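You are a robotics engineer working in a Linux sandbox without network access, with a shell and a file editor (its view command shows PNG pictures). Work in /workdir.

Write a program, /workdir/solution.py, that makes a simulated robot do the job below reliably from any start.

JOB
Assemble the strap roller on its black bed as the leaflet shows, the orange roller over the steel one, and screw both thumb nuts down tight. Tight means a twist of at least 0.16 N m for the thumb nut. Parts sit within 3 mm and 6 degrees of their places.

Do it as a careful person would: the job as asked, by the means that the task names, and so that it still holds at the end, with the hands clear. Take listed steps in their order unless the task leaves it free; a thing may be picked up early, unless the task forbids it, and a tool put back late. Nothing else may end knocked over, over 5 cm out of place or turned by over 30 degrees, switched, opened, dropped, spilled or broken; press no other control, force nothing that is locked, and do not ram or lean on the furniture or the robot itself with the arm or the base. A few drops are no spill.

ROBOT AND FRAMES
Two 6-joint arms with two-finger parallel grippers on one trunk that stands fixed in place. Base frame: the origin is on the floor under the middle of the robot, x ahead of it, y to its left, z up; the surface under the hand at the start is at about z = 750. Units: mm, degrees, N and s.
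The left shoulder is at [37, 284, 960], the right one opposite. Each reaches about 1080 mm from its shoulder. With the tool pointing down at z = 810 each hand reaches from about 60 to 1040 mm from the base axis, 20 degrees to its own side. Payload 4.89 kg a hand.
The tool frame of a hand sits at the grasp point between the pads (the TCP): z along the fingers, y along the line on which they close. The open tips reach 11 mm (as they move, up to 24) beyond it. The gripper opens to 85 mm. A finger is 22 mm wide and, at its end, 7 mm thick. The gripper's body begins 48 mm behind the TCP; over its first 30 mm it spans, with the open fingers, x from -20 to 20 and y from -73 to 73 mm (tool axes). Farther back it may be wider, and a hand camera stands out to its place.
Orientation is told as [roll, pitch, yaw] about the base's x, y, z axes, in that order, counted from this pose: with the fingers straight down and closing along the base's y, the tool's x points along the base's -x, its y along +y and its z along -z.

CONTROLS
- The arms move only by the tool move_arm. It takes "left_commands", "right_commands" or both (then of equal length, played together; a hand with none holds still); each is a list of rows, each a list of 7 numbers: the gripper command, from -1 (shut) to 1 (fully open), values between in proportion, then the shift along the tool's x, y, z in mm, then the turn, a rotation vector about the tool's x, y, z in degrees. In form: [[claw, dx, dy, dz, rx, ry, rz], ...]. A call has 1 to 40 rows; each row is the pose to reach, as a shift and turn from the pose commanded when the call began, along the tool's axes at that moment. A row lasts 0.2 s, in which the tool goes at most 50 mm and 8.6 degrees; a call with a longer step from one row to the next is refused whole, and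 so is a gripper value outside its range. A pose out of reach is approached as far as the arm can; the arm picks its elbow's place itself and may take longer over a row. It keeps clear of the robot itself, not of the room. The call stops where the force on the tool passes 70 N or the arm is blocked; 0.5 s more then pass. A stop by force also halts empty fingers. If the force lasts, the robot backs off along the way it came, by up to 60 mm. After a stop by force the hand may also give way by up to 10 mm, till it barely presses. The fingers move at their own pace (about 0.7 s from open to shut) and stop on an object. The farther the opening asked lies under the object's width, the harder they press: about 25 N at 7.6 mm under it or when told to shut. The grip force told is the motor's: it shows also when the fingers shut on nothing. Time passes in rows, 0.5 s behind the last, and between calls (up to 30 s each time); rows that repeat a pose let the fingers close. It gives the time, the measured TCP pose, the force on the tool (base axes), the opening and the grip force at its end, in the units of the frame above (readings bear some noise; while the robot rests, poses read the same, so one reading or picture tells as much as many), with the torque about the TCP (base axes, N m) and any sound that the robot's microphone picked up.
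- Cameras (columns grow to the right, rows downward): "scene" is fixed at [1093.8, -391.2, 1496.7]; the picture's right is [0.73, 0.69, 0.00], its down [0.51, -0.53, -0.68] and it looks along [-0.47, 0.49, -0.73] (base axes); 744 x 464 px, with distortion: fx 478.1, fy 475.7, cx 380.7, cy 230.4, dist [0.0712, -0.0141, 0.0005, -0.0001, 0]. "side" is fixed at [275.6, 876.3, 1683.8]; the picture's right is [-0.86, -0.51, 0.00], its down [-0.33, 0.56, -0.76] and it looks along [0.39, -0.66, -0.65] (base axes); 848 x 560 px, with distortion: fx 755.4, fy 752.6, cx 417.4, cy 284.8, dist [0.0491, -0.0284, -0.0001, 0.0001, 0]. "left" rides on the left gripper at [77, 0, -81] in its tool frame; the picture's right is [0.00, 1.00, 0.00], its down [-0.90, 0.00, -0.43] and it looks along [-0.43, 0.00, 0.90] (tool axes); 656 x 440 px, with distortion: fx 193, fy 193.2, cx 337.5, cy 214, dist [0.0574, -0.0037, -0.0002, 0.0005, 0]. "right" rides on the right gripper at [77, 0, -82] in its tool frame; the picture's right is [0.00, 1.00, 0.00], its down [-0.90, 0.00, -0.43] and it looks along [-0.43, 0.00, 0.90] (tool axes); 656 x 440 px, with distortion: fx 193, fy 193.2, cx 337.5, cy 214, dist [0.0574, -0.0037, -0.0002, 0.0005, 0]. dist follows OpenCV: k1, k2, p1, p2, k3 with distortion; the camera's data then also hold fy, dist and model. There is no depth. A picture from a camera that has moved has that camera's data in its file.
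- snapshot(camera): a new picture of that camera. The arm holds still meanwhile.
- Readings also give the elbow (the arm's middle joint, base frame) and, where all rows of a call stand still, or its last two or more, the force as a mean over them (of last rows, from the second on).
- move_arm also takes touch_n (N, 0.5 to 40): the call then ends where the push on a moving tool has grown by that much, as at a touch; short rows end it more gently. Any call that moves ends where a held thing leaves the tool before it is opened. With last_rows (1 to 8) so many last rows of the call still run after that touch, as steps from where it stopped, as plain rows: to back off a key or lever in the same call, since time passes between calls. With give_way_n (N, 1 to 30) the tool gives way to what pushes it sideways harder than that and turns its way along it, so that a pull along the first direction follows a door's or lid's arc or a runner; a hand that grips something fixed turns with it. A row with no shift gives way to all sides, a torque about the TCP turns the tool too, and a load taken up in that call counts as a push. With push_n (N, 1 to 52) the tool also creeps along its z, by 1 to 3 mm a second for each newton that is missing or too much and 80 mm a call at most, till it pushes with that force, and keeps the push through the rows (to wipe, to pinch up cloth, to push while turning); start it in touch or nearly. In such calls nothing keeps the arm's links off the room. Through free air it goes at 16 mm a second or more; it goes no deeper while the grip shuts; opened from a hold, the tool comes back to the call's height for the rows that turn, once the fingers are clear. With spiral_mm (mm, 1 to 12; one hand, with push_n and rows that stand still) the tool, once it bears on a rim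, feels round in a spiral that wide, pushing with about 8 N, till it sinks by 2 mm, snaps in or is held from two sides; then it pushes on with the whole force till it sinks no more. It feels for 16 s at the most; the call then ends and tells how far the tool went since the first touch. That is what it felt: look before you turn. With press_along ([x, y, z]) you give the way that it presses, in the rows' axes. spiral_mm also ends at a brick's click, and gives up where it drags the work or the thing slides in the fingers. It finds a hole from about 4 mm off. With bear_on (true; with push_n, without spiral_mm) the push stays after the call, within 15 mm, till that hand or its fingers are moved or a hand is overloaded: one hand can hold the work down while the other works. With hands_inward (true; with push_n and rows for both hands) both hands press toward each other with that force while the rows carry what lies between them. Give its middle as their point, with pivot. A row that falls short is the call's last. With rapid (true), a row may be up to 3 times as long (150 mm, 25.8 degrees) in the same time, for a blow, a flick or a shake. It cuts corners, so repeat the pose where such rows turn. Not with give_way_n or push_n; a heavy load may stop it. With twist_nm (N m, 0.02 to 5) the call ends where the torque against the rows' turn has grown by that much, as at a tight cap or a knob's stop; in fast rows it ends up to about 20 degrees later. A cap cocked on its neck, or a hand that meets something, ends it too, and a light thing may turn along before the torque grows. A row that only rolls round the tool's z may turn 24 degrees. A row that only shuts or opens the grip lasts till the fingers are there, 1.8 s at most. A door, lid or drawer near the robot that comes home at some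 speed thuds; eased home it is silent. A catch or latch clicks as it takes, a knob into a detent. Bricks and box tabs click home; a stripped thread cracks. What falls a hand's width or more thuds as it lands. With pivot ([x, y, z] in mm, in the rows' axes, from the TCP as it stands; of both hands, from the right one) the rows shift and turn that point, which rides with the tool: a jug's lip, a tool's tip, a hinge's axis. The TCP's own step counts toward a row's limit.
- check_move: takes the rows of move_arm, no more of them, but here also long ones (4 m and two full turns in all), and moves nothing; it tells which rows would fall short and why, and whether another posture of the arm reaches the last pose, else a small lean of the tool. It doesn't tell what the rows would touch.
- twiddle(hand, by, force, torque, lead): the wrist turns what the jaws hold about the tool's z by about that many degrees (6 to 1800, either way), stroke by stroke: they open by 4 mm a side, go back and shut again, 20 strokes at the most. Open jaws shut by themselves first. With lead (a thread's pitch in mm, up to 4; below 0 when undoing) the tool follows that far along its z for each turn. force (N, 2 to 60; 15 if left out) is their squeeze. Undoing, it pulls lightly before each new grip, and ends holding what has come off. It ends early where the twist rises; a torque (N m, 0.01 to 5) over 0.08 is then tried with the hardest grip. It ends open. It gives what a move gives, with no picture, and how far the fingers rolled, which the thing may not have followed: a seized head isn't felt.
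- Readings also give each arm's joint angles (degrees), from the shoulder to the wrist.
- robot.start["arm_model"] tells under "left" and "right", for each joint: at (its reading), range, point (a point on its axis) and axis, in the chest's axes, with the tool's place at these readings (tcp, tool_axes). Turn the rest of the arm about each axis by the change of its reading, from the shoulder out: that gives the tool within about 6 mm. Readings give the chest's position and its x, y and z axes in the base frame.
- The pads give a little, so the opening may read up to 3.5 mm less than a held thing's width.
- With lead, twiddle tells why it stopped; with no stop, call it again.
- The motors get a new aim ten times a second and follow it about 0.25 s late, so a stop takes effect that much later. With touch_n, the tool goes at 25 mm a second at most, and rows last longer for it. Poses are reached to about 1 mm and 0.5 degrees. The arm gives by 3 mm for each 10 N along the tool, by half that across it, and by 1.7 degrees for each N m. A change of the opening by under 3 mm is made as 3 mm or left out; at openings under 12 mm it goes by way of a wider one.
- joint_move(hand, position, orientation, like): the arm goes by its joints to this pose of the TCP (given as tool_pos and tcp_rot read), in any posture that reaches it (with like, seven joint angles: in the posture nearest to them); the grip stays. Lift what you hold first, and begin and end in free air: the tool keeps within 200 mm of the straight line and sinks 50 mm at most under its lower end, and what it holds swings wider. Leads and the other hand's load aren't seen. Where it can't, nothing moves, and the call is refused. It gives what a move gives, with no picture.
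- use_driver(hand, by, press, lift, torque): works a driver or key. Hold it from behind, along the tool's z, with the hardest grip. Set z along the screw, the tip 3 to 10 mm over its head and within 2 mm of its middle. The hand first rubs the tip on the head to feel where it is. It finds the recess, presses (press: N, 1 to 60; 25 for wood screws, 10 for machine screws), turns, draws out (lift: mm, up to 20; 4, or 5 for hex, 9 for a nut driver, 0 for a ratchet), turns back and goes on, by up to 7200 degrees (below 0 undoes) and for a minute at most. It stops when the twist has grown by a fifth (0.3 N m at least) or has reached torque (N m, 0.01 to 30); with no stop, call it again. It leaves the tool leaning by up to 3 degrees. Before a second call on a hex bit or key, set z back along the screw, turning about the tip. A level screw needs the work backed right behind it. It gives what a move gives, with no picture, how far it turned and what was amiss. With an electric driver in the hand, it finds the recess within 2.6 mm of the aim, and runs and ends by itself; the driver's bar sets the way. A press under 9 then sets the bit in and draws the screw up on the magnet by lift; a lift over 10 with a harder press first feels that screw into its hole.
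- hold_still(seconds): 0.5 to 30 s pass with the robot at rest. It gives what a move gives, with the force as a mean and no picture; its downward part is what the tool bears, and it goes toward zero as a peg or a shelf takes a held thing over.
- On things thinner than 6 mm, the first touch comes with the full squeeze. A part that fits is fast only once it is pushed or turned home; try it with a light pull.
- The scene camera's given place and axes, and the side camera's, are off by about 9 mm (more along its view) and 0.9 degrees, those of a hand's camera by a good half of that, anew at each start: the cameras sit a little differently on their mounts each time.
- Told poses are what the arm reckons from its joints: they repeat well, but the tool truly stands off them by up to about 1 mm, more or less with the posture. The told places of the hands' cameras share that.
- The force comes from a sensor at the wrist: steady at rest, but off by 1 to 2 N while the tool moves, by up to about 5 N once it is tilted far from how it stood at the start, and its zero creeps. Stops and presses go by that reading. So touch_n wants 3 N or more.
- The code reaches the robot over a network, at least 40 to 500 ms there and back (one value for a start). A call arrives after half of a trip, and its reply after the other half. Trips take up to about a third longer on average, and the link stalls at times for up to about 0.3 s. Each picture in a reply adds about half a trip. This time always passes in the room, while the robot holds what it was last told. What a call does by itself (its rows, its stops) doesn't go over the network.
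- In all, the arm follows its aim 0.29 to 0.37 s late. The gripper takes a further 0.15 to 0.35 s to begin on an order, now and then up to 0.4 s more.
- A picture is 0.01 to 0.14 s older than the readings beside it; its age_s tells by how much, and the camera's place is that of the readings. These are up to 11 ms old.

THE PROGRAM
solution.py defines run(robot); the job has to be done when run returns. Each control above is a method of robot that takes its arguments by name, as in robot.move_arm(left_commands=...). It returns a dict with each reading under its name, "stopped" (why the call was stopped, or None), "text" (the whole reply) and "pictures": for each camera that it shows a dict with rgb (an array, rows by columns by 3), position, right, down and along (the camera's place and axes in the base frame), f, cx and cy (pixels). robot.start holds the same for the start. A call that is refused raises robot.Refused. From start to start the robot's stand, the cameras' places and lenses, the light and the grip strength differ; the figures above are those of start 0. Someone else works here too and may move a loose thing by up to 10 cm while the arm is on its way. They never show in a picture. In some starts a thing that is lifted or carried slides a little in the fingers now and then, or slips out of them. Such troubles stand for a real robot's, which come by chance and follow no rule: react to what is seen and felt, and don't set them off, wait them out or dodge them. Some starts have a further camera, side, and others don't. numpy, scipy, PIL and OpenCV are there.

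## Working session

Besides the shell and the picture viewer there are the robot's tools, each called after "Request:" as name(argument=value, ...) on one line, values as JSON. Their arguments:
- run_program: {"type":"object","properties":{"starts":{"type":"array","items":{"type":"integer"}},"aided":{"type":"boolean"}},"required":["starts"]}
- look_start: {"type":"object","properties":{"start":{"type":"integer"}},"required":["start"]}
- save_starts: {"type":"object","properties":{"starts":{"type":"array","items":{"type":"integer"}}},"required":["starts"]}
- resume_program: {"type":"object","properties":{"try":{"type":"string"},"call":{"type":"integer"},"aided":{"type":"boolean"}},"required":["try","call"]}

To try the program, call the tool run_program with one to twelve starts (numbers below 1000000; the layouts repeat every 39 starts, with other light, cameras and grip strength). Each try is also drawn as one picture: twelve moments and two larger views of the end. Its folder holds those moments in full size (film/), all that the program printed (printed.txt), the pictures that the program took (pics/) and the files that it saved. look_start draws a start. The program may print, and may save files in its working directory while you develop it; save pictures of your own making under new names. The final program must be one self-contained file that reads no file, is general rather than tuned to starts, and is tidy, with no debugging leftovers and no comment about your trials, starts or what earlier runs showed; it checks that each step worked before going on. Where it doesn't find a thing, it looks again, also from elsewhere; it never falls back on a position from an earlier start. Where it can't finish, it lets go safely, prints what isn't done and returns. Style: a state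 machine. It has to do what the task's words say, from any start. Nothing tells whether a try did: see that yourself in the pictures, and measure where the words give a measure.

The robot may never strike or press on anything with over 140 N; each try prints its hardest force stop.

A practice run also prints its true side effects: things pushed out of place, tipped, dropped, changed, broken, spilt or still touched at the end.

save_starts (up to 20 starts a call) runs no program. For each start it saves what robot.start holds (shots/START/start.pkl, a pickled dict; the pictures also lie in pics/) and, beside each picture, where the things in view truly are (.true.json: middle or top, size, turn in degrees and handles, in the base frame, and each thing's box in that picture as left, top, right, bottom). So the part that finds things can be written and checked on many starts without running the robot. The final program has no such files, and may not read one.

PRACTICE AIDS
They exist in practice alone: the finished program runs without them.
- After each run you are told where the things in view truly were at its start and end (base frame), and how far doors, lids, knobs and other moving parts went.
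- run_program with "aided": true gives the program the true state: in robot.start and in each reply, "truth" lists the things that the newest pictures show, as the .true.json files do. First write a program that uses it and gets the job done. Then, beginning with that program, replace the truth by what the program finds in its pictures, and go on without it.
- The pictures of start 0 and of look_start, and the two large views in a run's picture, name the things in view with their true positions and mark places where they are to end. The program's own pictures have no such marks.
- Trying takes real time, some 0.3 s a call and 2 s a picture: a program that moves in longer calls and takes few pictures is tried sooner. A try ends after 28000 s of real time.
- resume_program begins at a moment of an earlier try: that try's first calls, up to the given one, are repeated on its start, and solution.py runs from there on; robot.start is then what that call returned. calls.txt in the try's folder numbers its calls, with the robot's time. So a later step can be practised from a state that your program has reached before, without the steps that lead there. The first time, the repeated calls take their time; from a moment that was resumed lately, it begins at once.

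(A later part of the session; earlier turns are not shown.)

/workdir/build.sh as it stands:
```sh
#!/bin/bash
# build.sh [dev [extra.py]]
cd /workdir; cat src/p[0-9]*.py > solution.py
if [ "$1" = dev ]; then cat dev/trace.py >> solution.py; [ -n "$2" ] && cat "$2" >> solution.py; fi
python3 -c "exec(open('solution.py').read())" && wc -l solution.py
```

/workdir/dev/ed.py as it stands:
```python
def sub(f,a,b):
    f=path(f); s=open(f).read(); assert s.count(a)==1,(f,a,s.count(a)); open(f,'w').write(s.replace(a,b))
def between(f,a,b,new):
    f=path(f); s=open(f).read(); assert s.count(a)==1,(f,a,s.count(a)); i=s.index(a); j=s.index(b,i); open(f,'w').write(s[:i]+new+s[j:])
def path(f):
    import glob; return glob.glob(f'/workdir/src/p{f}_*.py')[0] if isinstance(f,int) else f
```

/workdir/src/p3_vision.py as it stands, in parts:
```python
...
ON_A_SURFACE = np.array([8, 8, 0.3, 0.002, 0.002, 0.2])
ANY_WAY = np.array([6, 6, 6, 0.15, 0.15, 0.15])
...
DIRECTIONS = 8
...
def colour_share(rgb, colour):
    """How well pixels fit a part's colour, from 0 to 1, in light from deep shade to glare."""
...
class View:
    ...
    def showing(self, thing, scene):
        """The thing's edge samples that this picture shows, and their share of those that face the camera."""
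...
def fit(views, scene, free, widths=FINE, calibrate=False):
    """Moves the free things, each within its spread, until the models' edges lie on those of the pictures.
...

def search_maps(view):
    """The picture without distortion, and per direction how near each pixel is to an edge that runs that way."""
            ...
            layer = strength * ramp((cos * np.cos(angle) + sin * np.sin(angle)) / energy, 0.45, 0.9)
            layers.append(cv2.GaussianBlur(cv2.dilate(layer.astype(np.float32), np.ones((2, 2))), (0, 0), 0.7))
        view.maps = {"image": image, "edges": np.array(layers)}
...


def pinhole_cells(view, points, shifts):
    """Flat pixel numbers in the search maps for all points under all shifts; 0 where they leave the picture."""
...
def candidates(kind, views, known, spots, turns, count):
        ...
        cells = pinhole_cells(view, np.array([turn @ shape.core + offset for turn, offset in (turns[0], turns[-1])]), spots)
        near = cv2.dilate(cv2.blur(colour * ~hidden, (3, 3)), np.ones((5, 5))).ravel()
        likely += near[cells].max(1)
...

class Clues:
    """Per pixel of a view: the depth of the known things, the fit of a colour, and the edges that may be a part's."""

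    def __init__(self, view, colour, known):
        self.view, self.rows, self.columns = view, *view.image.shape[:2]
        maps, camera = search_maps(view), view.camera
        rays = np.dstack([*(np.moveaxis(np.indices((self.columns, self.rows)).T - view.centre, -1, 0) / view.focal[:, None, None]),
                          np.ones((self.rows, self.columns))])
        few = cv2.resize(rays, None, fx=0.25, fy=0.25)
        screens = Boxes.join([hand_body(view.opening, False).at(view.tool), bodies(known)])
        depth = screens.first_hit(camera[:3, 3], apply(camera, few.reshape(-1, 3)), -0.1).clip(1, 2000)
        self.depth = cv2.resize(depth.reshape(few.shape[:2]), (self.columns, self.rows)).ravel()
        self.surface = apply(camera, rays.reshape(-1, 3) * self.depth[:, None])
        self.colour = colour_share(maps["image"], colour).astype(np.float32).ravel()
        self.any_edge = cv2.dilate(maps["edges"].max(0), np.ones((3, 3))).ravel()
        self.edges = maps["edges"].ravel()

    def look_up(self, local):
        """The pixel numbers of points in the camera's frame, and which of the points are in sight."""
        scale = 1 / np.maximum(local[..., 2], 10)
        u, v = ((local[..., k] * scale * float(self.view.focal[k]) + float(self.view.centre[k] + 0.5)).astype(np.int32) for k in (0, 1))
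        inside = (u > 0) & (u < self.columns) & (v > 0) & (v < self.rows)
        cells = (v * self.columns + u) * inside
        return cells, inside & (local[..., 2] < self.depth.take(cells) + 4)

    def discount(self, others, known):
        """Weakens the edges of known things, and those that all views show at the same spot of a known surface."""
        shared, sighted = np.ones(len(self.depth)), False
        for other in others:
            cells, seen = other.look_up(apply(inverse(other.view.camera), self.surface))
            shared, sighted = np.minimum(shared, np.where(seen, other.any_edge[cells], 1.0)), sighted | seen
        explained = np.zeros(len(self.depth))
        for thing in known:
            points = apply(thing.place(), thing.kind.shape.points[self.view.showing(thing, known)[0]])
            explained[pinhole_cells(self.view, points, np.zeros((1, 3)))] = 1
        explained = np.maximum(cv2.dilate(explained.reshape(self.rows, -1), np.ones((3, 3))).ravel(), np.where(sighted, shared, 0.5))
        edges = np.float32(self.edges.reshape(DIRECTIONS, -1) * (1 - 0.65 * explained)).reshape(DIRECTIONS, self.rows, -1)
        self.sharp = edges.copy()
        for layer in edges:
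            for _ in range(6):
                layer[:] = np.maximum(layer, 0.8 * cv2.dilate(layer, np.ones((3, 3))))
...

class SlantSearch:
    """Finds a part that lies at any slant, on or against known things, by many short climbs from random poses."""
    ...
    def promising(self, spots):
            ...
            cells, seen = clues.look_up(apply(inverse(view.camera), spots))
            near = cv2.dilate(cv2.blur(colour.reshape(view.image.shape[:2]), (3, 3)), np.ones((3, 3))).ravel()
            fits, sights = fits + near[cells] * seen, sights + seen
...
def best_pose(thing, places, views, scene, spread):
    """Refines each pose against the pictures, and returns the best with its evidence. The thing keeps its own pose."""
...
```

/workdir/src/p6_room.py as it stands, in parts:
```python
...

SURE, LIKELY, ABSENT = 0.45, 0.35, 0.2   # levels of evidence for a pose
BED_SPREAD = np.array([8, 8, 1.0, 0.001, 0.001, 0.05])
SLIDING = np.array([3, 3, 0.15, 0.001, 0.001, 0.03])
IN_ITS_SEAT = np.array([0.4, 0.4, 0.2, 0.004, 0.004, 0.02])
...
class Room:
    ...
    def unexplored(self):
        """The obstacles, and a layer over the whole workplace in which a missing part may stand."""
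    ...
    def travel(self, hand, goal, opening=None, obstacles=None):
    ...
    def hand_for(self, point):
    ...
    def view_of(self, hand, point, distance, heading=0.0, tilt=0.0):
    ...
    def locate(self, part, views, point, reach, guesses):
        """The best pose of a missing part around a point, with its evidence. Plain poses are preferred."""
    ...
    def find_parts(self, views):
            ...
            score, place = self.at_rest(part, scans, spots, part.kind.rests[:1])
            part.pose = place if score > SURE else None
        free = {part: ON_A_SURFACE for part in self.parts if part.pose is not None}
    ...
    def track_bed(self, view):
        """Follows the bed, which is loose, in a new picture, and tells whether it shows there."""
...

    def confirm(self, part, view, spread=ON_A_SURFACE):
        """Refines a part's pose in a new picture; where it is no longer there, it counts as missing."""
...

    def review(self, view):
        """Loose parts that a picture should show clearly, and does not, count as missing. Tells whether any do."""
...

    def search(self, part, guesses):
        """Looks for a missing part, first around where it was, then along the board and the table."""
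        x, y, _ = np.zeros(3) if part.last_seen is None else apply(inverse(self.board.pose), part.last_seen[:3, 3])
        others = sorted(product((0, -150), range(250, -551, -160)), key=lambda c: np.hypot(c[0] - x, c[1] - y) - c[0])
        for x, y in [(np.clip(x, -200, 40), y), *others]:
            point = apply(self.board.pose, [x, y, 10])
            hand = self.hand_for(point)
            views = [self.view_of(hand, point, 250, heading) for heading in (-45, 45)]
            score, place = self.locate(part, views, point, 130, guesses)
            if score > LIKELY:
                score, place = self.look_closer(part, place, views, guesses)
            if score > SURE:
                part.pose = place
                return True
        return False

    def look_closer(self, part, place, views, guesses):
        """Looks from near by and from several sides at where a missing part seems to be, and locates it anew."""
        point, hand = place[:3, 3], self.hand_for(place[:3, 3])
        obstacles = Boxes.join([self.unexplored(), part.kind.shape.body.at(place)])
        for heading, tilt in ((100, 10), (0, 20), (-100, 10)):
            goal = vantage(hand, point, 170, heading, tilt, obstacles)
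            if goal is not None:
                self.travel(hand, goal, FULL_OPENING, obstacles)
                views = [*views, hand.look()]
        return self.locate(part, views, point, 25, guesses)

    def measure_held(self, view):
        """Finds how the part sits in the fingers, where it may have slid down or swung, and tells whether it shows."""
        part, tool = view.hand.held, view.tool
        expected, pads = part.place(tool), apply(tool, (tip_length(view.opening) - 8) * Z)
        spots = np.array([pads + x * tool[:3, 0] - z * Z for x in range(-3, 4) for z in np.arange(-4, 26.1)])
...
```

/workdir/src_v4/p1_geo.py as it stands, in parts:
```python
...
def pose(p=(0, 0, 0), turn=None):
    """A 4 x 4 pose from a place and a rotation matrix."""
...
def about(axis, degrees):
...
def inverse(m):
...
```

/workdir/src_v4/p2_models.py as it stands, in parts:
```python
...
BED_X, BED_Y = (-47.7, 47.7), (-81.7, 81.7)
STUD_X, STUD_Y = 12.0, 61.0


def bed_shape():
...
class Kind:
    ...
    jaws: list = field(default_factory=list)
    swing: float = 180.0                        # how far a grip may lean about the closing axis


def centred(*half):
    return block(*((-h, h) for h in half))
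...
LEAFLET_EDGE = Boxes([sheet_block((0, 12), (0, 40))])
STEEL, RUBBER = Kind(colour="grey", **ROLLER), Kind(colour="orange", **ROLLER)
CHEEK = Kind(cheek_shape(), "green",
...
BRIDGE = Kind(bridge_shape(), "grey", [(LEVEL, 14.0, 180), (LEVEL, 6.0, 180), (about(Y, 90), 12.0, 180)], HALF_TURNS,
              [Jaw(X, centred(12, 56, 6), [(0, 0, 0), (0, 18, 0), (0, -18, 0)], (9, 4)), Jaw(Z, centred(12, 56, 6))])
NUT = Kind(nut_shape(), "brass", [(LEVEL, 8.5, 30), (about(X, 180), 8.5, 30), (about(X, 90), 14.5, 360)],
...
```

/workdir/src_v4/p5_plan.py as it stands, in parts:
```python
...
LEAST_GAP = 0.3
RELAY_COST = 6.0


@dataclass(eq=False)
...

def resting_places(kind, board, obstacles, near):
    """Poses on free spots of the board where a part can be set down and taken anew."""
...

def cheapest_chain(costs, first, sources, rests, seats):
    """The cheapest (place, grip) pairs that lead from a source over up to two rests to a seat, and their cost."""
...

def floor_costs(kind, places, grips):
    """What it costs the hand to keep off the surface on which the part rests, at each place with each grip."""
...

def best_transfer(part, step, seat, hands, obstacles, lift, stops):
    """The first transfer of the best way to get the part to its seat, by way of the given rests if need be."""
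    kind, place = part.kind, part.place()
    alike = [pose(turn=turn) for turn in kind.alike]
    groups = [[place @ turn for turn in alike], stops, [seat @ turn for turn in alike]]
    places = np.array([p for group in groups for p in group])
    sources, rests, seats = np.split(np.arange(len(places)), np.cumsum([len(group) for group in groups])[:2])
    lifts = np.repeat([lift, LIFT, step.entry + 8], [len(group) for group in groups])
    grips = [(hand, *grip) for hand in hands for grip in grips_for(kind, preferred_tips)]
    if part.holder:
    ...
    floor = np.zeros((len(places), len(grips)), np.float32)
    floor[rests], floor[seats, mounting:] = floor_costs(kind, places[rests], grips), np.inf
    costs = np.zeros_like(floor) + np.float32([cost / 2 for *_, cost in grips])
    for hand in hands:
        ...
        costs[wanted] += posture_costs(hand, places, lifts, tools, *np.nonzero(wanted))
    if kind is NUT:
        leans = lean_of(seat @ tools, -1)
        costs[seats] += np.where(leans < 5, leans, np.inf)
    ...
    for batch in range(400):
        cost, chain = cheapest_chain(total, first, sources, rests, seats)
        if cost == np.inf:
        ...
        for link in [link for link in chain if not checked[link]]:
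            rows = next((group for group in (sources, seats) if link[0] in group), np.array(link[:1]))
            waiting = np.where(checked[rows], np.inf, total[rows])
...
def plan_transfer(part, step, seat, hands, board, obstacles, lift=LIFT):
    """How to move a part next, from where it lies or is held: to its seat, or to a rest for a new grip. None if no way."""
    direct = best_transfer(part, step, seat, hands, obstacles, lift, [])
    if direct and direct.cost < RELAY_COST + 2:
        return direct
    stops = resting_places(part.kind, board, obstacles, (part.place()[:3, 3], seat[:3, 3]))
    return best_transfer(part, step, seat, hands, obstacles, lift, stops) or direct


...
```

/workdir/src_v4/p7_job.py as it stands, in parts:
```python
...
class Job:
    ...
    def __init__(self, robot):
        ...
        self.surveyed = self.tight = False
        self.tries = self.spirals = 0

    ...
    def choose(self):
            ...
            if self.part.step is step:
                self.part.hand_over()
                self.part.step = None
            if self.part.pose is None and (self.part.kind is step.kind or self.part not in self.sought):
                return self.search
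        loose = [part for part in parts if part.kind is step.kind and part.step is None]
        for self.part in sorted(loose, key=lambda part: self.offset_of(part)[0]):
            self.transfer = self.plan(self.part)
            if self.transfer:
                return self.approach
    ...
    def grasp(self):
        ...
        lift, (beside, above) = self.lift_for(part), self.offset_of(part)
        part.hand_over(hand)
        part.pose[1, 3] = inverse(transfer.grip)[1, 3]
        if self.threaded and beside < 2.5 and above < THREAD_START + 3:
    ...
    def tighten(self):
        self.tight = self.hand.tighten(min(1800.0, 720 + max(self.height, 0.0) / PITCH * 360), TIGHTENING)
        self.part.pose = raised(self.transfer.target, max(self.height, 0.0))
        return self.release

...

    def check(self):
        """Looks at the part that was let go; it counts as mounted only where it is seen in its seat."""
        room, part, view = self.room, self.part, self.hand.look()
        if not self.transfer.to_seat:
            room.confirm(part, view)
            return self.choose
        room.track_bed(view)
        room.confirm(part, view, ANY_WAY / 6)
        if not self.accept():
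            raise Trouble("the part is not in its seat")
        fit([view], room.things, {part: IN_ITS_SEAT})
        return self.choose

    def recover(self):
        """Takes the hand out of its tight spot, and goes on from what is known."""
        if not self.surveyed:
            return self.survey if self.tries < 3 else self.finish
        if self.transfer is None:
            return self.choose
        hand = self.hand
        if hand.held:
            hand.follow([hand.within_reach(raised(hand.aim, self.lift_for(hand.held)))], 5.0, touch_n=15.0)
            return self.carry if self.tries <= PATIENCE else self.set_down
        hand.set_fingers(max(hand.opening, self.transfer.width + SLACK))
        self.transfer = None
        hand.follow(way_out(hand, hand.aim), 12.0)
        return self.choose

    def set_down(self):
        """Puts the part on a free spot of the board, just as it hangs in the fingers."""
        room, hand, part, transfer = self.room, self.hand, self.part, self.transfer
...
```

View /workdir/v/padchk.png

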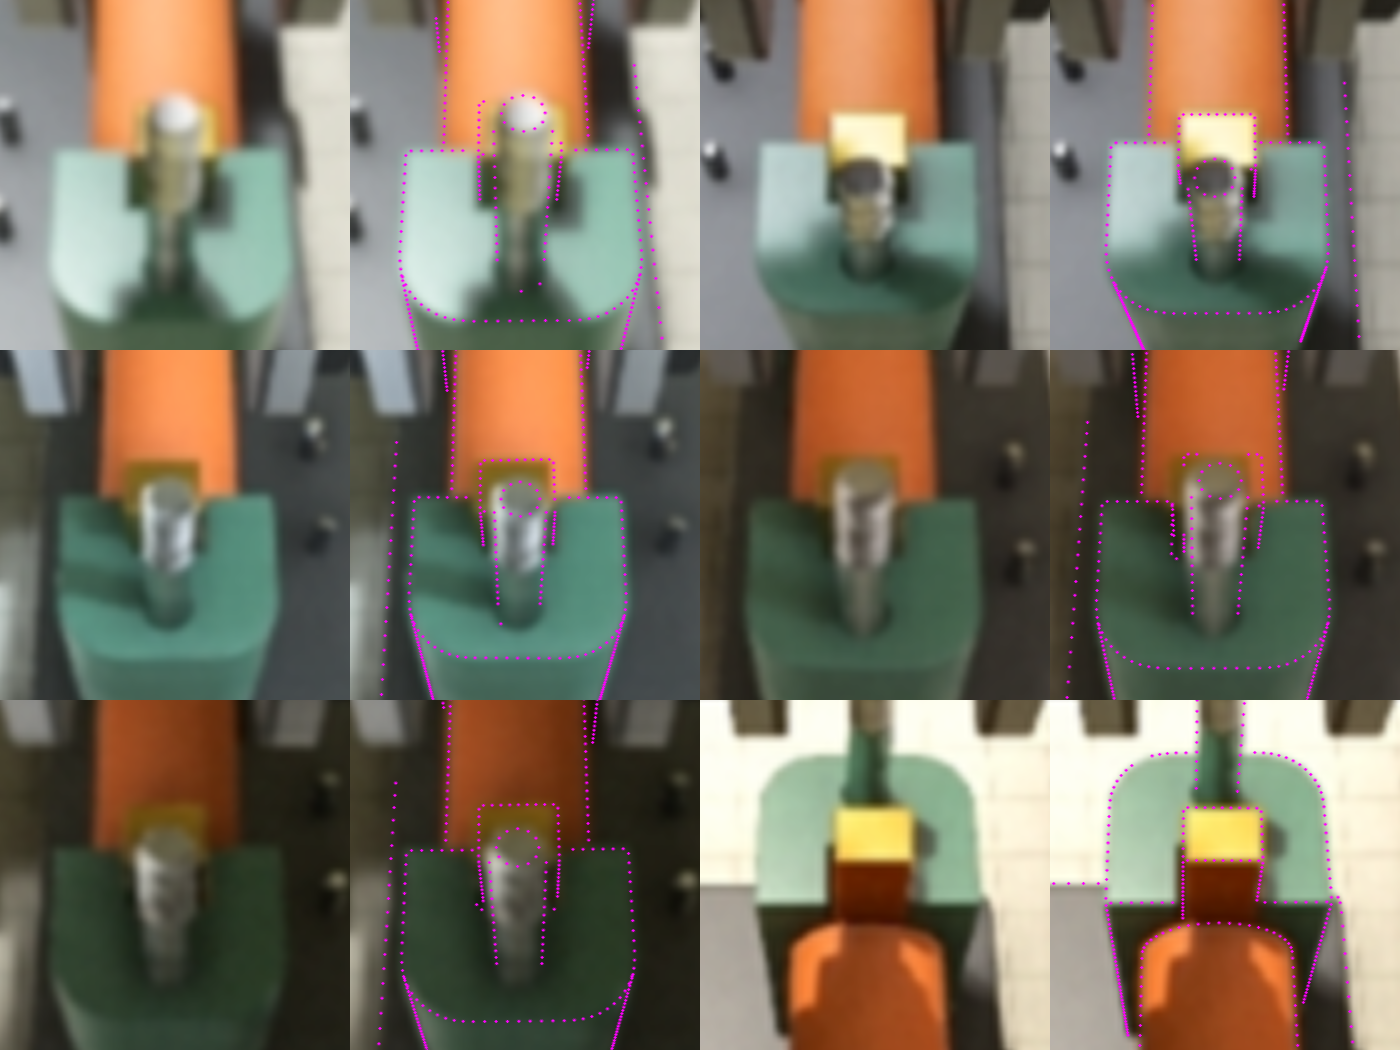

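```bash
cd /workdir && cp -r src src_v5 && cat > /tmp/e.py <<'E'
exec(open('dev/ed.py').read())
# models
sub(2,"""    swing: float = 180.0                        # how far a grip may lean about the closing axis
""","""    swing: float = 180.0                        # how far a grip may lean about the closing axis
    sure: float = SURE                          # the evidence that a true pose passes and a chance match does not
    brinks: list = field(default_factory=list)  # like the rests, for slants from which it tips into a useful rest
""")
sub(2,"STUD_X, STUD_Y = 12.0, 61.0\n","STUD_X, STUD_Y = 12.0, 61.0\nSURE, LIKELY, ABSENT = 0.45, 0.35, 0.2   # levels of evidence for a pose\n")
sub(2,'STEEL, RUBBER = Kind(colour="grey", **ROLLER), Kind(colour="orange", **ROLLER)','STEEL, RUBBER = Kind(colour="grey", sure=0.4, **ROLLER), Kind(colour="orange", **ROLLER)')
sub(2,"Jaw(Z, centred(12, 56, 6))])","Jaw(Z, centred(12, 56, 6))],\n              sure=0.55, brinks=[(about(Y, 50), 13.0, 180)])")
sub(6,"SURE, LIKELY, ABSENT = 0.45, 0.35, 0.2   # levels of evidence for a pose\n","")
# vision tidy
between(3,"class Clues:","class SlantSearch:",'''class Clues:
    """Per pixel of a view: the depth of the known things, the fit of a colour, and the edges that may be a part's."""

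    def __init__(self, view, colour, known):
        self.view, self.rows, self.columns = view, *view.image.shape[:2]
        maps, camera = search_maps(view), view.camera
        flat = (np.indices((self.columns, self.rows)).T - view.centre) / view.focal
        rays = np.dstack([flat, np.ones((self.rows, self.columns))])
        few = cv2.resize(rays, None, fx=0.25, fy=0.25)
        screens = Boxes.join([hand_body(view.opening, False).at(view.tool), bodies(known)])
        depth = screens.first_hit(camera[:3, 3], apply(camera, few.reshape(-1, 3)), -0.1).clip(1, 2000)
        self.depth = cv2.resize(depth.reshape(few.shape[:2]), (self.columns, self.rows)).ravel()
        self.surface = apply(camera, rays.reshape(-1, 3) * self.depth[:, None])
        self.colour = colour_share(maps["image"], colour).astype(np.float32).ravel()
        self.any_edge = widened(maps["edges"].max(0)).ravel()
        self.edges = maps["edges"].ravel()

    def look_up(self, local):
        """The pixel numbers of points in the camera's frame, and which of the points are in sight."""
        scale, focal, centre = 1 / np.maximum(local[..., 2], 10), self.view.focal.tolist(), self.view.centre.tolist()
        u, v = ((local[..., k] * scale * focal[k] + (centre[k] + 0.5)).astype(np.int32) for k in (0, 1))
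        inside = (u > 0) & (u < self.columns) & (v > 0) & (v < self.rows)
        cells = (v * self.columns + u) * inside
        return cells, inside & (local[..., 2] < self.depth.take(cells) + 4)

    def discount(self, others, known):
        """Weakens the edges of known things, and those that all views show at the same spot of a known surface."""
        shared, sighted = np.ones(len(self.depth)), False
        for other in others:
            cells, seen = other.look_up(apply(inverse(other.view.camera), self.surface))
            shared, sighted = np.minimum(shared, np.where(seen, other.any_edge[cells], 1.0)), sighted | seen
        modelled = np.zeros(len(self.depth))
        for thing in known:
            points = apply(thing.place(), thing.kind.shape.points[self.view.showing(thing, known)[0]])
            modelled[pinhole_cells(self.view, points, np.zeros((1, 3)))] = 1
        explained = np.maximum(widened(modelled.reshape(self.rows, -1)).ravel(), np.where(sighted, shared, 0.5))
        edges = np.float32(self.edges.reshape(DIRECTIONS, -1) * (1 - 0.65 * explained))
        for layer, _ in product(edges.reshape(DIRECTIONS, self.rows, -1), range(6)):
            layer[:] = np.maximum(layer, 0.8 * widened(layer))
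        self.edges = edges.ravel()


''')
sub(3,"def search_maps(view):",'''def widened(image, size=3):
    return cv2.dilate(image, np.ones((size, size)))


def search_maps(view):''')
sub(3,"cv2.dilate(layer.astype(np.float32), np.ones((2, 2)))","widened(layer.astype(np.float32), 2)")
sub(3,"cv2.dilate(cv2.blur(colour * ~hidden, (3, 3)), np.ones((5, 5)))","widened(cv2.blur(colour * ~hidden, (3, 3)), 5)")
sub(3,"cv2.dilate(cv2.blur(colour.reshape(view.image.shape[:2]), (3, 3)), np.ones((3, 3)))","widened(cv2.blur(colour.reshape(view.image.shape[:2]), (3, 3)))")
# planner
sub(5,"RELAY_COST = 6.0\n","RELAY_COST = 6.0\nTIPPING_COST = 18.0\n")
between(5,"def resting_places(","def cheapest_chain(",'''def resting_places(kind, ways, spots, board, obstacles):
    """Poses in which a part has room to be set down on spots of the board, in one of the given ways."""
    places, above = [], standing_on(board, obstacles)
    for spot, (turn, height, _), heading in product(spots, ways, range(0, 360, 30)):
        place = pose(spot + height * Z, about(Z, heading) @ board[:3, :3] @ turn)
        body = kind.shape.body.at(place)
        corners = apply(inverse(board), corners_of(body))
        if within(corners, BOARD_X, BOARD_Y).all() and corners[:, 2].min() < 1 and body.gap(above, 10.0) > 8:
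            places.append(place)
    return places


''')
between(5,"def cheapest_chain(","def floor_costs(",'''def cheapest_chain(costs, first, sources, rests, ends):
    """The cheapest (place, grip) pairs that lead from a source over up to two rests to an end, and their cost."""
    reached = first if first is not None else costs[sources].min(0)
    history, best = [], (np.inf, 0, 0)
    for relays in range(3 if len(rests) else 1):
        total = reached + costs[ends].min(0)
        best = min(best, (total.min(), relays, total.argmin()))
        if relays == 2 or not len(rests) or best[0] < reached.min() + RELAY_COST:
            break
        put = reached + costs[rests]
        taken = put.min(1)[:, None] + costs[rests] + RELAY_COST
        history.append((put.argmin(1), taken.argmin(0)))
        reached = taken.min(0)
    cost, relays, grip = best
    chain = [(ends[costs[ends, grip].argmin()], grip)]
    for put_with, taken_from in reversed(history[:relays]):
        rest = taken_from[grip]
        chain += [(rests[rest], grip), (rests[rest], put_with[rest])]
        grip = put_with[rest]
    if first is None:
        chain.append((sources[costs[sources, grip].argmin()], grip))
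    return cost, chain[::-1]


''')
sub(5,'''def best_transfer(part, step, seat, hands, obstacles, lift, stops):
    """The first transfer of the best way to get the part to its seat, by way of the given rests if need be."""''','''def best_transfer(part, step, seat, hands, obstacles, lift, stops=(), slants=()):
    """The first transfer of the best way to the part's seat, by way of the given stops or of tipping it at a slant."""''')
sub(5,"groups = [[place @ turn for turn in alike], stops, [seat @ turn for turn in alike]]","groups = [[place @ turn for turn in alike], stops, slants, [seat @ turn for turn in alike]]")
sub(5,"""    sources, rests, seats = np.split(np.arange(len(places)), np.cumsum([len(group) for group in groups])[:2])
    lifts = np.repeat([lift, LIFT, step.entry + 8], [len(group) for group in groups])
""","""    sources, rests, brinks, seats = np.split(np.arange(len(places)), np.cumsum([len(group) for group in groups])[:3])
    ends = np.r_[brinks, seats]
    lifts = np.repeat([lift, LIFT, LIFT, step.entry + 8], [len(group) for group in groups])
""")
sub(5,"""    floor[rests], floor[seats, mounting:] = floor_costs(kind, places[rests], grips), np.inf
""","""    floor[seats, mounting:] = np.inf
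    for group in (rests, brinks):
        floor[group] = floor_costs(kind, places[group], grips)
""")
sub(5,"""    if kind is NUT:
        leans""","""    costs[brinks] += TIPPING_COST
    if kind is NUT:
        leans""")
sub(5,"cheapest_chain(total, first, sources, rests, seats)","cheapest_chain(total, first, sources, rests, ends)")
sub(5,"for group in (sources, seats) if","for group in (sources, brinks, seats) if")
sub(5,"obstacles, lift, [])","obstacles, lift)")
sub(5,"""    stops = resting_places(part.kind, board, obstacles, (part.place()[:3, 3], seat[:3, 3]))
    return best_transfer(part, step, seat, hands, obstacles, lift, stops) or direct
""","""    kind, spots = part.kind, free_spots(board, obstacles, (part.place()[:3, 3], seat[:3, 3]))
    stops, slants = (resting_places(kind, ways, spots, board, obstacles) for ways in (kind.rests, kind.brinks))
    return best_transfer(part, step, seat, hands, obstacles, lift, stops, slants) or direct
""")
# room
sub(6,"part.pose = place if score > SURE else None","part.pose = place if score > part.kind.sure else None")
between(6,"    def confirm(","    def review(",'''    def confirm(self, part, view, spread=ON_A_SURFACE, margin=0.0):
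        """Refines a part's pose in a new picture; where it does not show there, it counts as missing."""
        places = [part.pose @ pose(turn=about(Z, spin)) for spin in ((0, 10, 20) if part.kind is NUT else (0,))]
        score, place = best_pose(part, places, [view], self.things, spread)
        if score > part.kind.sure + margin:
            part.pose = place
        else:
            part.go_missing()

''')
between(6,"    def search(self","    def measure_held(",'''    def search(self, part, guesses):
        """Looks for a missing part, first around where it was, then along the board and the table."""
        last = self.bed.pose if part.last_seen is None else part.last_seen
        was_at_rest = part.last_seen is not None and part.kind.shape.body.at(last).gap(self.obstacles()) < 3
        if was_at_rest and self.look_closer(part, last, 45, [], guesses):
            return True
        x, y, _ = apply(inverse(self.board.pose), last[:3, 3])
        others = sorted(product((0, -150), range(250, -551, -160)), key=lambda c: np.hypot(c[0] - x, c[1] - y) - c[0])
        for x, y in [(np.clip(x, -200, 40), y), *others]:
            point = apply(self.board.pose, [x, y, 10])
            hand = self.hand_for(point)
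            views = [self.view_of(hand, point, 250, heading, tilt) for heading, tilt in ((-70, 0), (0, 20), (70, 0))]
            score, place = self.locate(part, views, point, 130, guesses)
            if score > LIKELY and self.look_closer(part, place, 25, views, guesses):
                return True
        return False

    def look_closer(self, part, place, reach, views, guesses):
        """Looks from near by and from several sides at where a missing part may be, and tells whether it is found."""
        point, hand = place[:3, 3], self.hand_for(place[:3, 3])
        obstacles = Boxes.join([self.unexplored(), part.kind.shape.body.at(place)])
        for heading, tilt in ((100, 10), (0, 20), (-100, 10)):
            goal = vantage(hand, point, 170, heading, tilt, obstacles)
            if goal is not None:
                self.travel(hand, goal, FULL_OPENING, obstacles)
                views = [*views, hand.look()]
        score, place = self.locate(part, views, point, reach, guesses) if len(views) > 1 else (0.0, None)
        part.pose = place if score > part.kind.sure else None
        return part.pose is not None

''')
# job
sub(7,"self.tries = self.spirals = 0","self.tries = self.spirals = self.setbacks = 0")
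sub(7,"""        part.hand_over(hand)
        part.pose[1, 3]""","""        self.setbacks = 0
        part.hand_over(hand)
        part.pose[1, 3]""")
sub(7,"""        self.part.hand_over()
        hand.set_fingers(self.transfer.width + min(10.0, self.slack_at(hand.tool)))
        hand.follow(way_out(hand, hand.aim), 12.0)
        return self.check
""","""        self.part.hand_over()
        hand.set_fingers(self.transfer.width + min(10.0, self.slack_at(hand.tool)))
        hand.follow(way_out(hand, hand.aim), 12.0)
        if self.transfer.to_seat:
            return self.check
        self.part.go_missing()
        return self.choose
""")
between(7,"    def check(self)","    def set_down(",'''    def check(self):
        """Looks at the part that was let go; it counts as mounted only where it is seen in its seat."""
        room, part, view = self.room, self.part, self.hand.look()
        room.track_bed(view)
        room.confirm(part, view, ANY_WAY / 6, 0.1)
        if self.accept():
            fit([view], room.things, {part: IN_ITS_SEAT})
        elif part.pose is not None:
            raise Trouble("the part is not home")
        return self.choose

    def recover(self):
        """Takes the hand out of its tight spot. A part that was let go, or that fails twice in one grip, is taken anew."""
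        if not self.surveyed:
            return self.survey if self.tries < 3 else self.finish
        if self.transfer is None:
            return self.choose
        hand, part = self.hand, self.part
        if hand.held:
            self.setbacks += 1
            hand.follow([hand.within_reach(raised(hand.aim, self.lift_for(part)))], 5.0, touch_n=15.0)
            return self.carry if self.setbacks < 2 and self.tries <= PATIENCE else self.set_down
        if part.pose is not None and part.step is None:
            part.go_missing()
        opening, self.transfer = max(hand.opening, self.transfer.width + SLACK), None
        hand.set_fingers(opening)
        hand.follow(way_out(hand, hand.aim), 12.0)
        return self.choose

''')
E
python3 /tmp/e.py && ./build.sh && (timeout 500 python3 dev/t18.py 1 12 | cut -c1-300)
```

```text
1988 solution.py
left cheek 0 of 12 3.6s []
right cheek 0 of 12 5.2s []
steel roller 0 of 12 5.0s []
orange roller 0 of 12 8.2s []
right pressure pad 1 of 12 3.7s [(1, [-39, -91, 14, 0, 0, 31])]
bridge bar 0 of 12 1.0s []
right thumb nut 1 of 12 9.2s [(4, [102, -323, -10, 90, 3, 3])]
strap guide 0 of 12 2.3s []
```

```bash
cd /workdir && for f in runs/019_*/log.txt runs/020_*/log.txt; do awk '/^== /{s=$2} /height/ && s=="tighten" {printf "%s ", $2} /CHECK.*nut/{printf "[%s %s %s] ", $6,$7,$8}' $f; echo; done; grep -A3 "== tighten" runs/020_start13/log.txt | cut -c1-420 | head -20
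```

```text
1.74 [[-0.04 0.14 1.71] 2.33 [[ 0.2 -0.09] 0.25 [[ 0.02 0.26] 


1.8 [[ 0.12 0.36] 2.11 [[ 0.39 -0.27] 1.66 [[ 0.7 -0.59] 

2.31 2.51 2.61 2.56 [[-0.3 0.1 2.47] 3.51 2.3 [[ 0.32 -0.24] 2.66 2.72 1.98 [[ 0.34 0.16] 

2.47 2.27 [[ 0.22 0.78] 1.3 [[-0.25 0.06 1.75] 2.32 [[-0.52 0.93 2.4] 
1.85 [[ 0.23 0.11] 2.76 [[-0.22 0.08 2.44] 0.01 [[ 0.58 -0.43] 

2.36 [[ 0.3 -0.3] 2.83 [[-0.81 0.12 2.06] 0.53 [[ 2.23 -0.52] 
2.24 [[ 0.3 -0.24] 1.99 [[-0.23 0.05 1.67] 2.53 [[-0.1 0.63 2.13] 
2.09 [[ 0.21 0.17] 2.73 [[ 0.32 0.04] 2.65 [[ 0.18 0.53] 

2.05 [[ 0.03 0.18] 1.79 [[-0.75 -0.22 1.7] 1.81 [[ 0.68 -0.27] 
2.02 [[ 1.1 0.56] 2.21 [[-0.02 0.03 2.2] -0.74 [[-0.3 0.32 0.73] 
== tighten [left thumb nut] #399 t=938.8
    #400 t=979.3 twid l n=0 {'by': 1717.34, 'lead': 1.25, 'torque': 0.26} p=[872.4, 64.9, 933.7] r=[-0.9, -0.2, -126.0] F=[0.1, -0.6, 0.4] T=[0.06, 0.02, -0.04] o=42.4 the twist at the wrist rose to the torque asked for
      TEXT fingers rolled: 457.0 | strokes: 5 | stopped: the twist at the wrist rose to the torque asked for
      height 2.36 off [0.   0.   2.36 0.   0.   0.  ]
--
== tighten [right thumb nut] #442 t=1082.8
    #443 t=1123.3 twid r n=0 {'by': 1708.39, 'lead': 1.25, 'torque': 0.26} p=[871.5, -56.1, 929.4] r=[-0.4, 0.8, -60.7] F=[-0.6, -0.1, -0.9] T=[0.03, -0.08, 0.01] o=42.0 the twist at the wrist rose to the torque asked for
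      TEXT fingers rolled: 457.0 | strokes: 5 | stopped: the twist at the wrist rose to the torque asked for
      height 2.83 off [0.   0.   2.83 0.   0.   0.  ]
--
== tighten [left thumb nut] #458 t=1152.0
    #459 t=1164.5 twid l n=0 {'by': 844.9, 'lead': 1.25, 'torque': 0.26} p=[872.4, 64.5, 933.1] r=[0.2, 0.0, -41.5] F=[0.4, -0.7, -0.1] T=[0.09, 0.05, -0.04] o=42.8 the twist at the wrist rose to the torque asked for
      TEXT fingers rolled: 0.0 | strokes: 2 | stopped: the twist at the wrist rose to the torque asked for
      height 0.53 off [0.   0.   0.53 0.   0.   0.  ]
```

```bash
cd /workdir && awk '/== run_down \[left/{f=1} f' runs/020_start13/log.txt | cut -c1-230 | head -60; ls runs/020_start13; cat runs/020_start13/*.txt | grep -i -E "nut" | tail -8 | cut -c1-300
```

```text
== run_down [left thumb nut] #376 t=875.4
    #377 t=877.8 move l n=7 {'twist_nm': 0.12} p=[871.9, 65.2, 939.8] r=[0.0, -0.7, 179.7] F=[-3.5, -1.2, -0.2] T=[0.12, 0.06, -0.01] o=27.6 
    #378 t=879.5 move l n=2  p=[872.2, 65.1, 939.9] r=[0.0, -0.7, 179.5] F=[0.1, -0.4, 0.1] T=[0.07, 0.04, -0.04] o=38.4 
    #379 t=883.4 move l n=15  p=[872.5, 65.3, 940.1] r=[0.4, -0.2, 149.7] F=[-0.1, -0.6, 0.4] T=[0.07, 0.0, -0.04] o=38.4 
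    #380 t=885.1 move l n=2  p=[872.6, 64.6, 939.5] r=[0.4, -0.7, 149.7] F=[0.5, -1.1, 0.0] T=[0.11, 0.0, -0.05] o=29.6 
    #381 t=889.0 move l n=15 {'twist_nm': 0.12} p=[871.5, 65.2, 938.1] r=[-0.2, -0.6, 179.6] F=[-3.7, -1.4, -0.2] T=[0.03, 0.04, -0.02] o=27.6 
    #382 t=890.7 move l n=2  p=[872.5, 65.4, 938.5] r=[-0.1, -0.6, 179.4] F=[-0.4, -0.2, -0.5] T=[0.03, -0.04, -0.05] o=38.4 
    #383 t=894.6 move l n=15  p=[872.7, 65.3, 938.3] r=[0.1, -0.5, 149.7] F=[-0.1, -0.4, -0.4] T=[0.1, 0.0, -0.03] o=38.4 
    #384 t=896.3 move l n=2  p=[872.5, 65.0, 938.4] r=[0.2, -0.5, 149.5] F=[-0.1, -1.3, 0.3] T=[0.03, 0.05, -0.05] o=29.6 
    #385 t=900.2 move l n=15 {'twist_nm': 0.12} p=[871.5, 65.1, 937.7] r=[0.0, -0.7, 179.2] F=[-2.4, -3.2, 1.3] T=[0.03, 0.04, -0.01] o=27.6 
    #386 t=902.0 move l n=2  p=[872.6, 65.1, 937.7] r=[0.0, -0.8, 179.6] F=[0.1, -0.2, -0.2] T=[0.02, 0.03, -0.04] o=38.4 
    #387 t=905.9 move l n=15  p=[872.6, 65.0, 938.1] r=[0.4, -0.6, 149.7] F=[0.0, -0.4, 0.1] T=[0.06, 0.0, -0.06] o=38.4 
    #388 t=907.6 move l n=2  p=[872.7, 65.1, 937.9] r=[0.4, -0.7, 149.6] F=[1.0, 0.2, 0.0] T=[0.1, 0.04, -0.08] o=29.6 
    #389 t=913.5 move l n=15 {'twist_nm': 0.12} p=[872.3, 65.3, 936.7] r=[-0.2, -0.7, 179.6] F=[0.8, -0.5, 0.3] T=[0.04, 0.05, -0.02] o=27.6 
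    #390 t=915.2 move l n=2  p=[872.3, 65.3, 936.7] r=[-0.2, -0.6, 179.6] F=[0.1, -0.3, 0.4] T=[0.04, 0.04, -0.04] o=38.4 
    #391 t=919.3 move l n=15  p=[872.4, 65.1, 936.4] r=[0.3, -0.3, 149.6] F=[-0.6, -0.1, -0.1] T=[0.01, -0.07, -0.01] o=38.4 
    #392 t=921.0 move l n=2  p=[872.5, 65.3, 936.5] r=[0.3, -0.3, 149.6] F=[0.4, 0.0, 0.2] T=[0.07, -0.01, -0.02] o=29.6 
    #393 t=925.0 move l n=15 {'twist_nm': 0.12} p=[872.3, 65.2, 935.6] r=[-0.2, -0.7, 179.6] F=[0.7, -0.8, 0.2] T=[0.1, 0.02, -0.01] o=29.6 
    #394 t=926.7 move l n=2  p=[872.3, 65.2, 935.6] r=[-0.2, -0.7, 179.6] F=[0.1, -0.3, 0.1] T=[0.05, 0.03, -0.05] o=38.8 
    #395 t=930.6 move l n=15  p=[872.3, 65.0, 934.8] r=[0.5, -0.7, 149.6] F=[-0.2, 0.0, -0.1] T=[-0.02, 0.0, -0.02] o=38.8 
    #396 t=932.3 move l n=2  p=[872.4, 65.1, 935.0] r=[0.4, -0.7, 149.5] F=[0.7, 0.7, 0.4] T=[-0.04, -0.01, -0.03] o=30.0 
    #397 t=935.4 move l n=11 {'twist_nm': 0.12} p=[872.2, 65.1, 934.2] r=[-0.7, 0.2, -90.3] F=[0.3, -0.8, -0.1] T=[0.07, 0.05, 0.0] o=30.0 
    #398 t=937.3 move l n=2  p=[872.2, 65.1, 934.2] r=[-0.6, 0.2, -90.3] F=[0.2, -0.3, -0.1] T=[0.05, 0.03, -0.04] o=38.0 
    #399 t=938.8 move l n=3  p=[872.1, 65.1, 934.8] r=[-0.5, 0.3, -30.2] F=[0.0, -0.1, 0.3] T=[0.02, 0.0, -0.01] o=38.0 
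      height 3.46 off [ 0.07 -0.12  8.87  0.07  0.16 -0.17]
== tighten [left thumb nut] #399 t=938.8
    #400 t=979.3 twid l n=0 {'by': 1717.34, 'lead': 1.25, 'torque': 0.26} p=[872.4, 64.9, 933.7] r=[-0.9, -0.2, -126.0] F=[0.1, -0.6, 0.4] T=[0.06, 0.02, -0.04] o=42.4 the twist at the wrist rose to the torque asked for
      TEXT fingers rolled: 457.0 | strokes: 5 | stopped: the twist at the wrist rose to the torque asked for
      height 2.36 off [0.   0.   2.36 0.   0.   0.  ]
== release [left thumb nut] #400 t=979.3
    #401 t=981.3 move l n=2  p=[872.4, 64.9, 933.8] r=[-0.9, -0.2, -126.0] F=[0.0, -0.7, 0.1] T=[0.09, 0.0, -0.04] o=39.2 
    #402 t=983.4 move l n=6  p=[859.4, 71.0, 989.0] r=[-0.9, -0.2, -126.0] F=[-0.1, -0.6, -0.4] T=[0.06, -0.02, -0.06] o=39.2 
== check [left thumb nut] #402 t=983.4
    #404 pic 79 left [859.3, 71.0, 989.0] [-0.3, -0.6, -0.4]
      TRUTH thumb nut (872.0, 66.0, 911.0) -104.0 0
      best bed of 1 ev=0.69 [859.44   3.4  773.19   0.01   0.04  -0.33] d=[-0.38 -1.03 -0.12 -0.02  0.   -0.12]
      best nut of 3 ev=0.72 [872.44  65.04 912.23   0.14  -0.33  59.99] d=[ 0.3  -0.28  0.04  0.24 -0.25  0.2 ]
      CHECK left thumb nut off [ 0.3  -0.3   2.4   0.25 -0.26  0.3 ] seated True
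== choose [right thumb nut] #404 t=984.7
  PLAN right thumb nut right w29.0 cost 3.5 lean 0 0 seat=True target [871.19 -57.69 909.67   0.05   0.02 119.67] 0.3s
== approach [right thumb nut] #404 t=984.7
    #405 t=990.7 move l n=21  p=[430.2, 380.9, 1100.5] r=[0.0, 0.2, -0.1] F=[0.3, -0.6, -0.8] T=[0.08, 0.04, -0.06] o=39.2 
    #406 t=994.6 move r n=15  p=[916.8, -385.9, 854.5] r=[-0.1, 0.1, -11.8] F=[-0.1, 0.1, -1.0] T=[-0.02, -0.01, 0.02] o=45.2 
    #408 pic 80 right [916.6, -386.0, 854.4] [-0.7, -0.3, -0.9]
      best nut of 3 ev=0.78 [ 917.01 -385.44  781.93   -0.04   -0.01   43.  ] d=[ 0.08  0.66  0.01 -0.01  0.01 24.91]
      best nut of 1 ev=0.78 [ 917.01 -385.45  781.94   -0.04   -0.01   43.72] d=[ 0.   -0.    0.   -0.   -0.    0.72]
      best guide of 1 ev=0.75 [ 829.42 -375.21  796.95   -0.12   -0.03   90.22] d=[-0.39  0.45  0.05  0.    0.    0.32]
    #409 t=997.4 move r n=1  p=[917.5, -385.3, 854.2] r=[-0.1, 0.0, -16.8] F=[0.0, -0.2, -0.5] T=[0.03, 0.0, 0.03] o=45.2 
== make_room [right thumb nut] #409 t=997.4
== grasp [right thumb nut] #409 t=997.4
    #410 t=1001.2 move r n=14 {'touch_n': 5.0} p=[916.5, -385.8, 799.3] r=[-0.1, 0.0, -17.0] F=[0.4, 0.5, -0.4] T=[-0.06, 0.06, 0.02] o=45.2 
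    #411 t=1003.7 move r n=2  p=[916.5, -385.6, 799.1] r=[-0.1, 0.0, -17.0] F=[0.4, 0.6, -0.2] T=[-0.09, 0.05, 0.02] o=27.6 
    #412 t=1005.6 move r n=5 {'touch_n': 15.0} p=[917.1, -385.7, 824.8] r=[-0.1, 0.0, -17.0] F=[-0.1, -0.1, -1.2] T=[0.02, -0.01, 0.01] o=27.6 
== carry [right thumb nut] #412 t=1005.6
    #413 t=1011.5 move r n=24  p=[867.8, -56.1, 958.5] r=[-0.1, -0.1, 29.7] F=[0.0, 0.1, -1.3] T=[-0.01, -0.02, 0.01] o=27.6 
== align [right thumb nut] #413 t=1011.5
    #415 pic 81 right [867.8, -56.2, 958.7] [0.2, -0.2, -1.3]
      TRUTH thumb nut (869.0, -56.0, 942.0) -37.0 1
      best nut of 1 ev=0.67 [ -0.58  -0.25  16.83 127.25 126.77   0.4 ] d=[-0.14 -0.25 -0.33 -0.01 -0.41 -0.21]
      best nut of 3 ev=0.69 [ -1.97  -0.28  18.34 125.96 125.52   3.14] d=[-1.52 -0.28  1.17 -0.01 -2.92 -0.2 ]
calls.txt
film
film.png
log.txt
pics
printed.txt
shots.pkl
solution.py
states.pkl
== lower [left thumb nut] #454 t=1146.0
== run_down [left thumb nut] #455 t=1147.4
== tighten [left thumb nut] #458 t=1152.0
== release [left thumb nut] #459 t=1164.5
== check [left thumb nut] #461 t=1167.9
      TRUTH thumb nut (873.0, 66.0, 911.0) -104.0 0
      best nut of 3 ev=0.66 [873.1   64.6  910.77  -0.26  -0.01  90.99] d=[ 1.08 -0.33  0.67 -0.59  0.06 20.13]
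      CHECK left thumb nut off [ 2.23 -0.52  1.21 -0.26 -0.15  1.43] seated True
```

```bash
cd /workdir && cat > /tmp/e.py <<'E'
exec(open('dev/ed.py').read())
sub(7,"""        self.tight = self.hand.tighten(min(1800.0, 720 + max(self.height, 0.0) / PITCH * 360), TIGHTENING)
        self.part.pose = raised(self.transfer.target, max(self.height, 0.0))
""","""        \"\"\"Turns the nut until it takes the torque. It counts as tight only if it does so down at its seat.\"\"\"
        took_torque = self.hand.tighten(min(1800.0, 720 + max(self.height, 0.0) / PITCH * 360), TIGHTENING)
        self.tight = took_torque and self.height < SEATED
        self.part.pose = raised(self.transfer.target, 0.0 if self.tight else max(self.height, 0.0))
""")
E
python3 /tmp/e.py && ./build.sh dev dev/x2.py
```

```text
2119 solution.py
```

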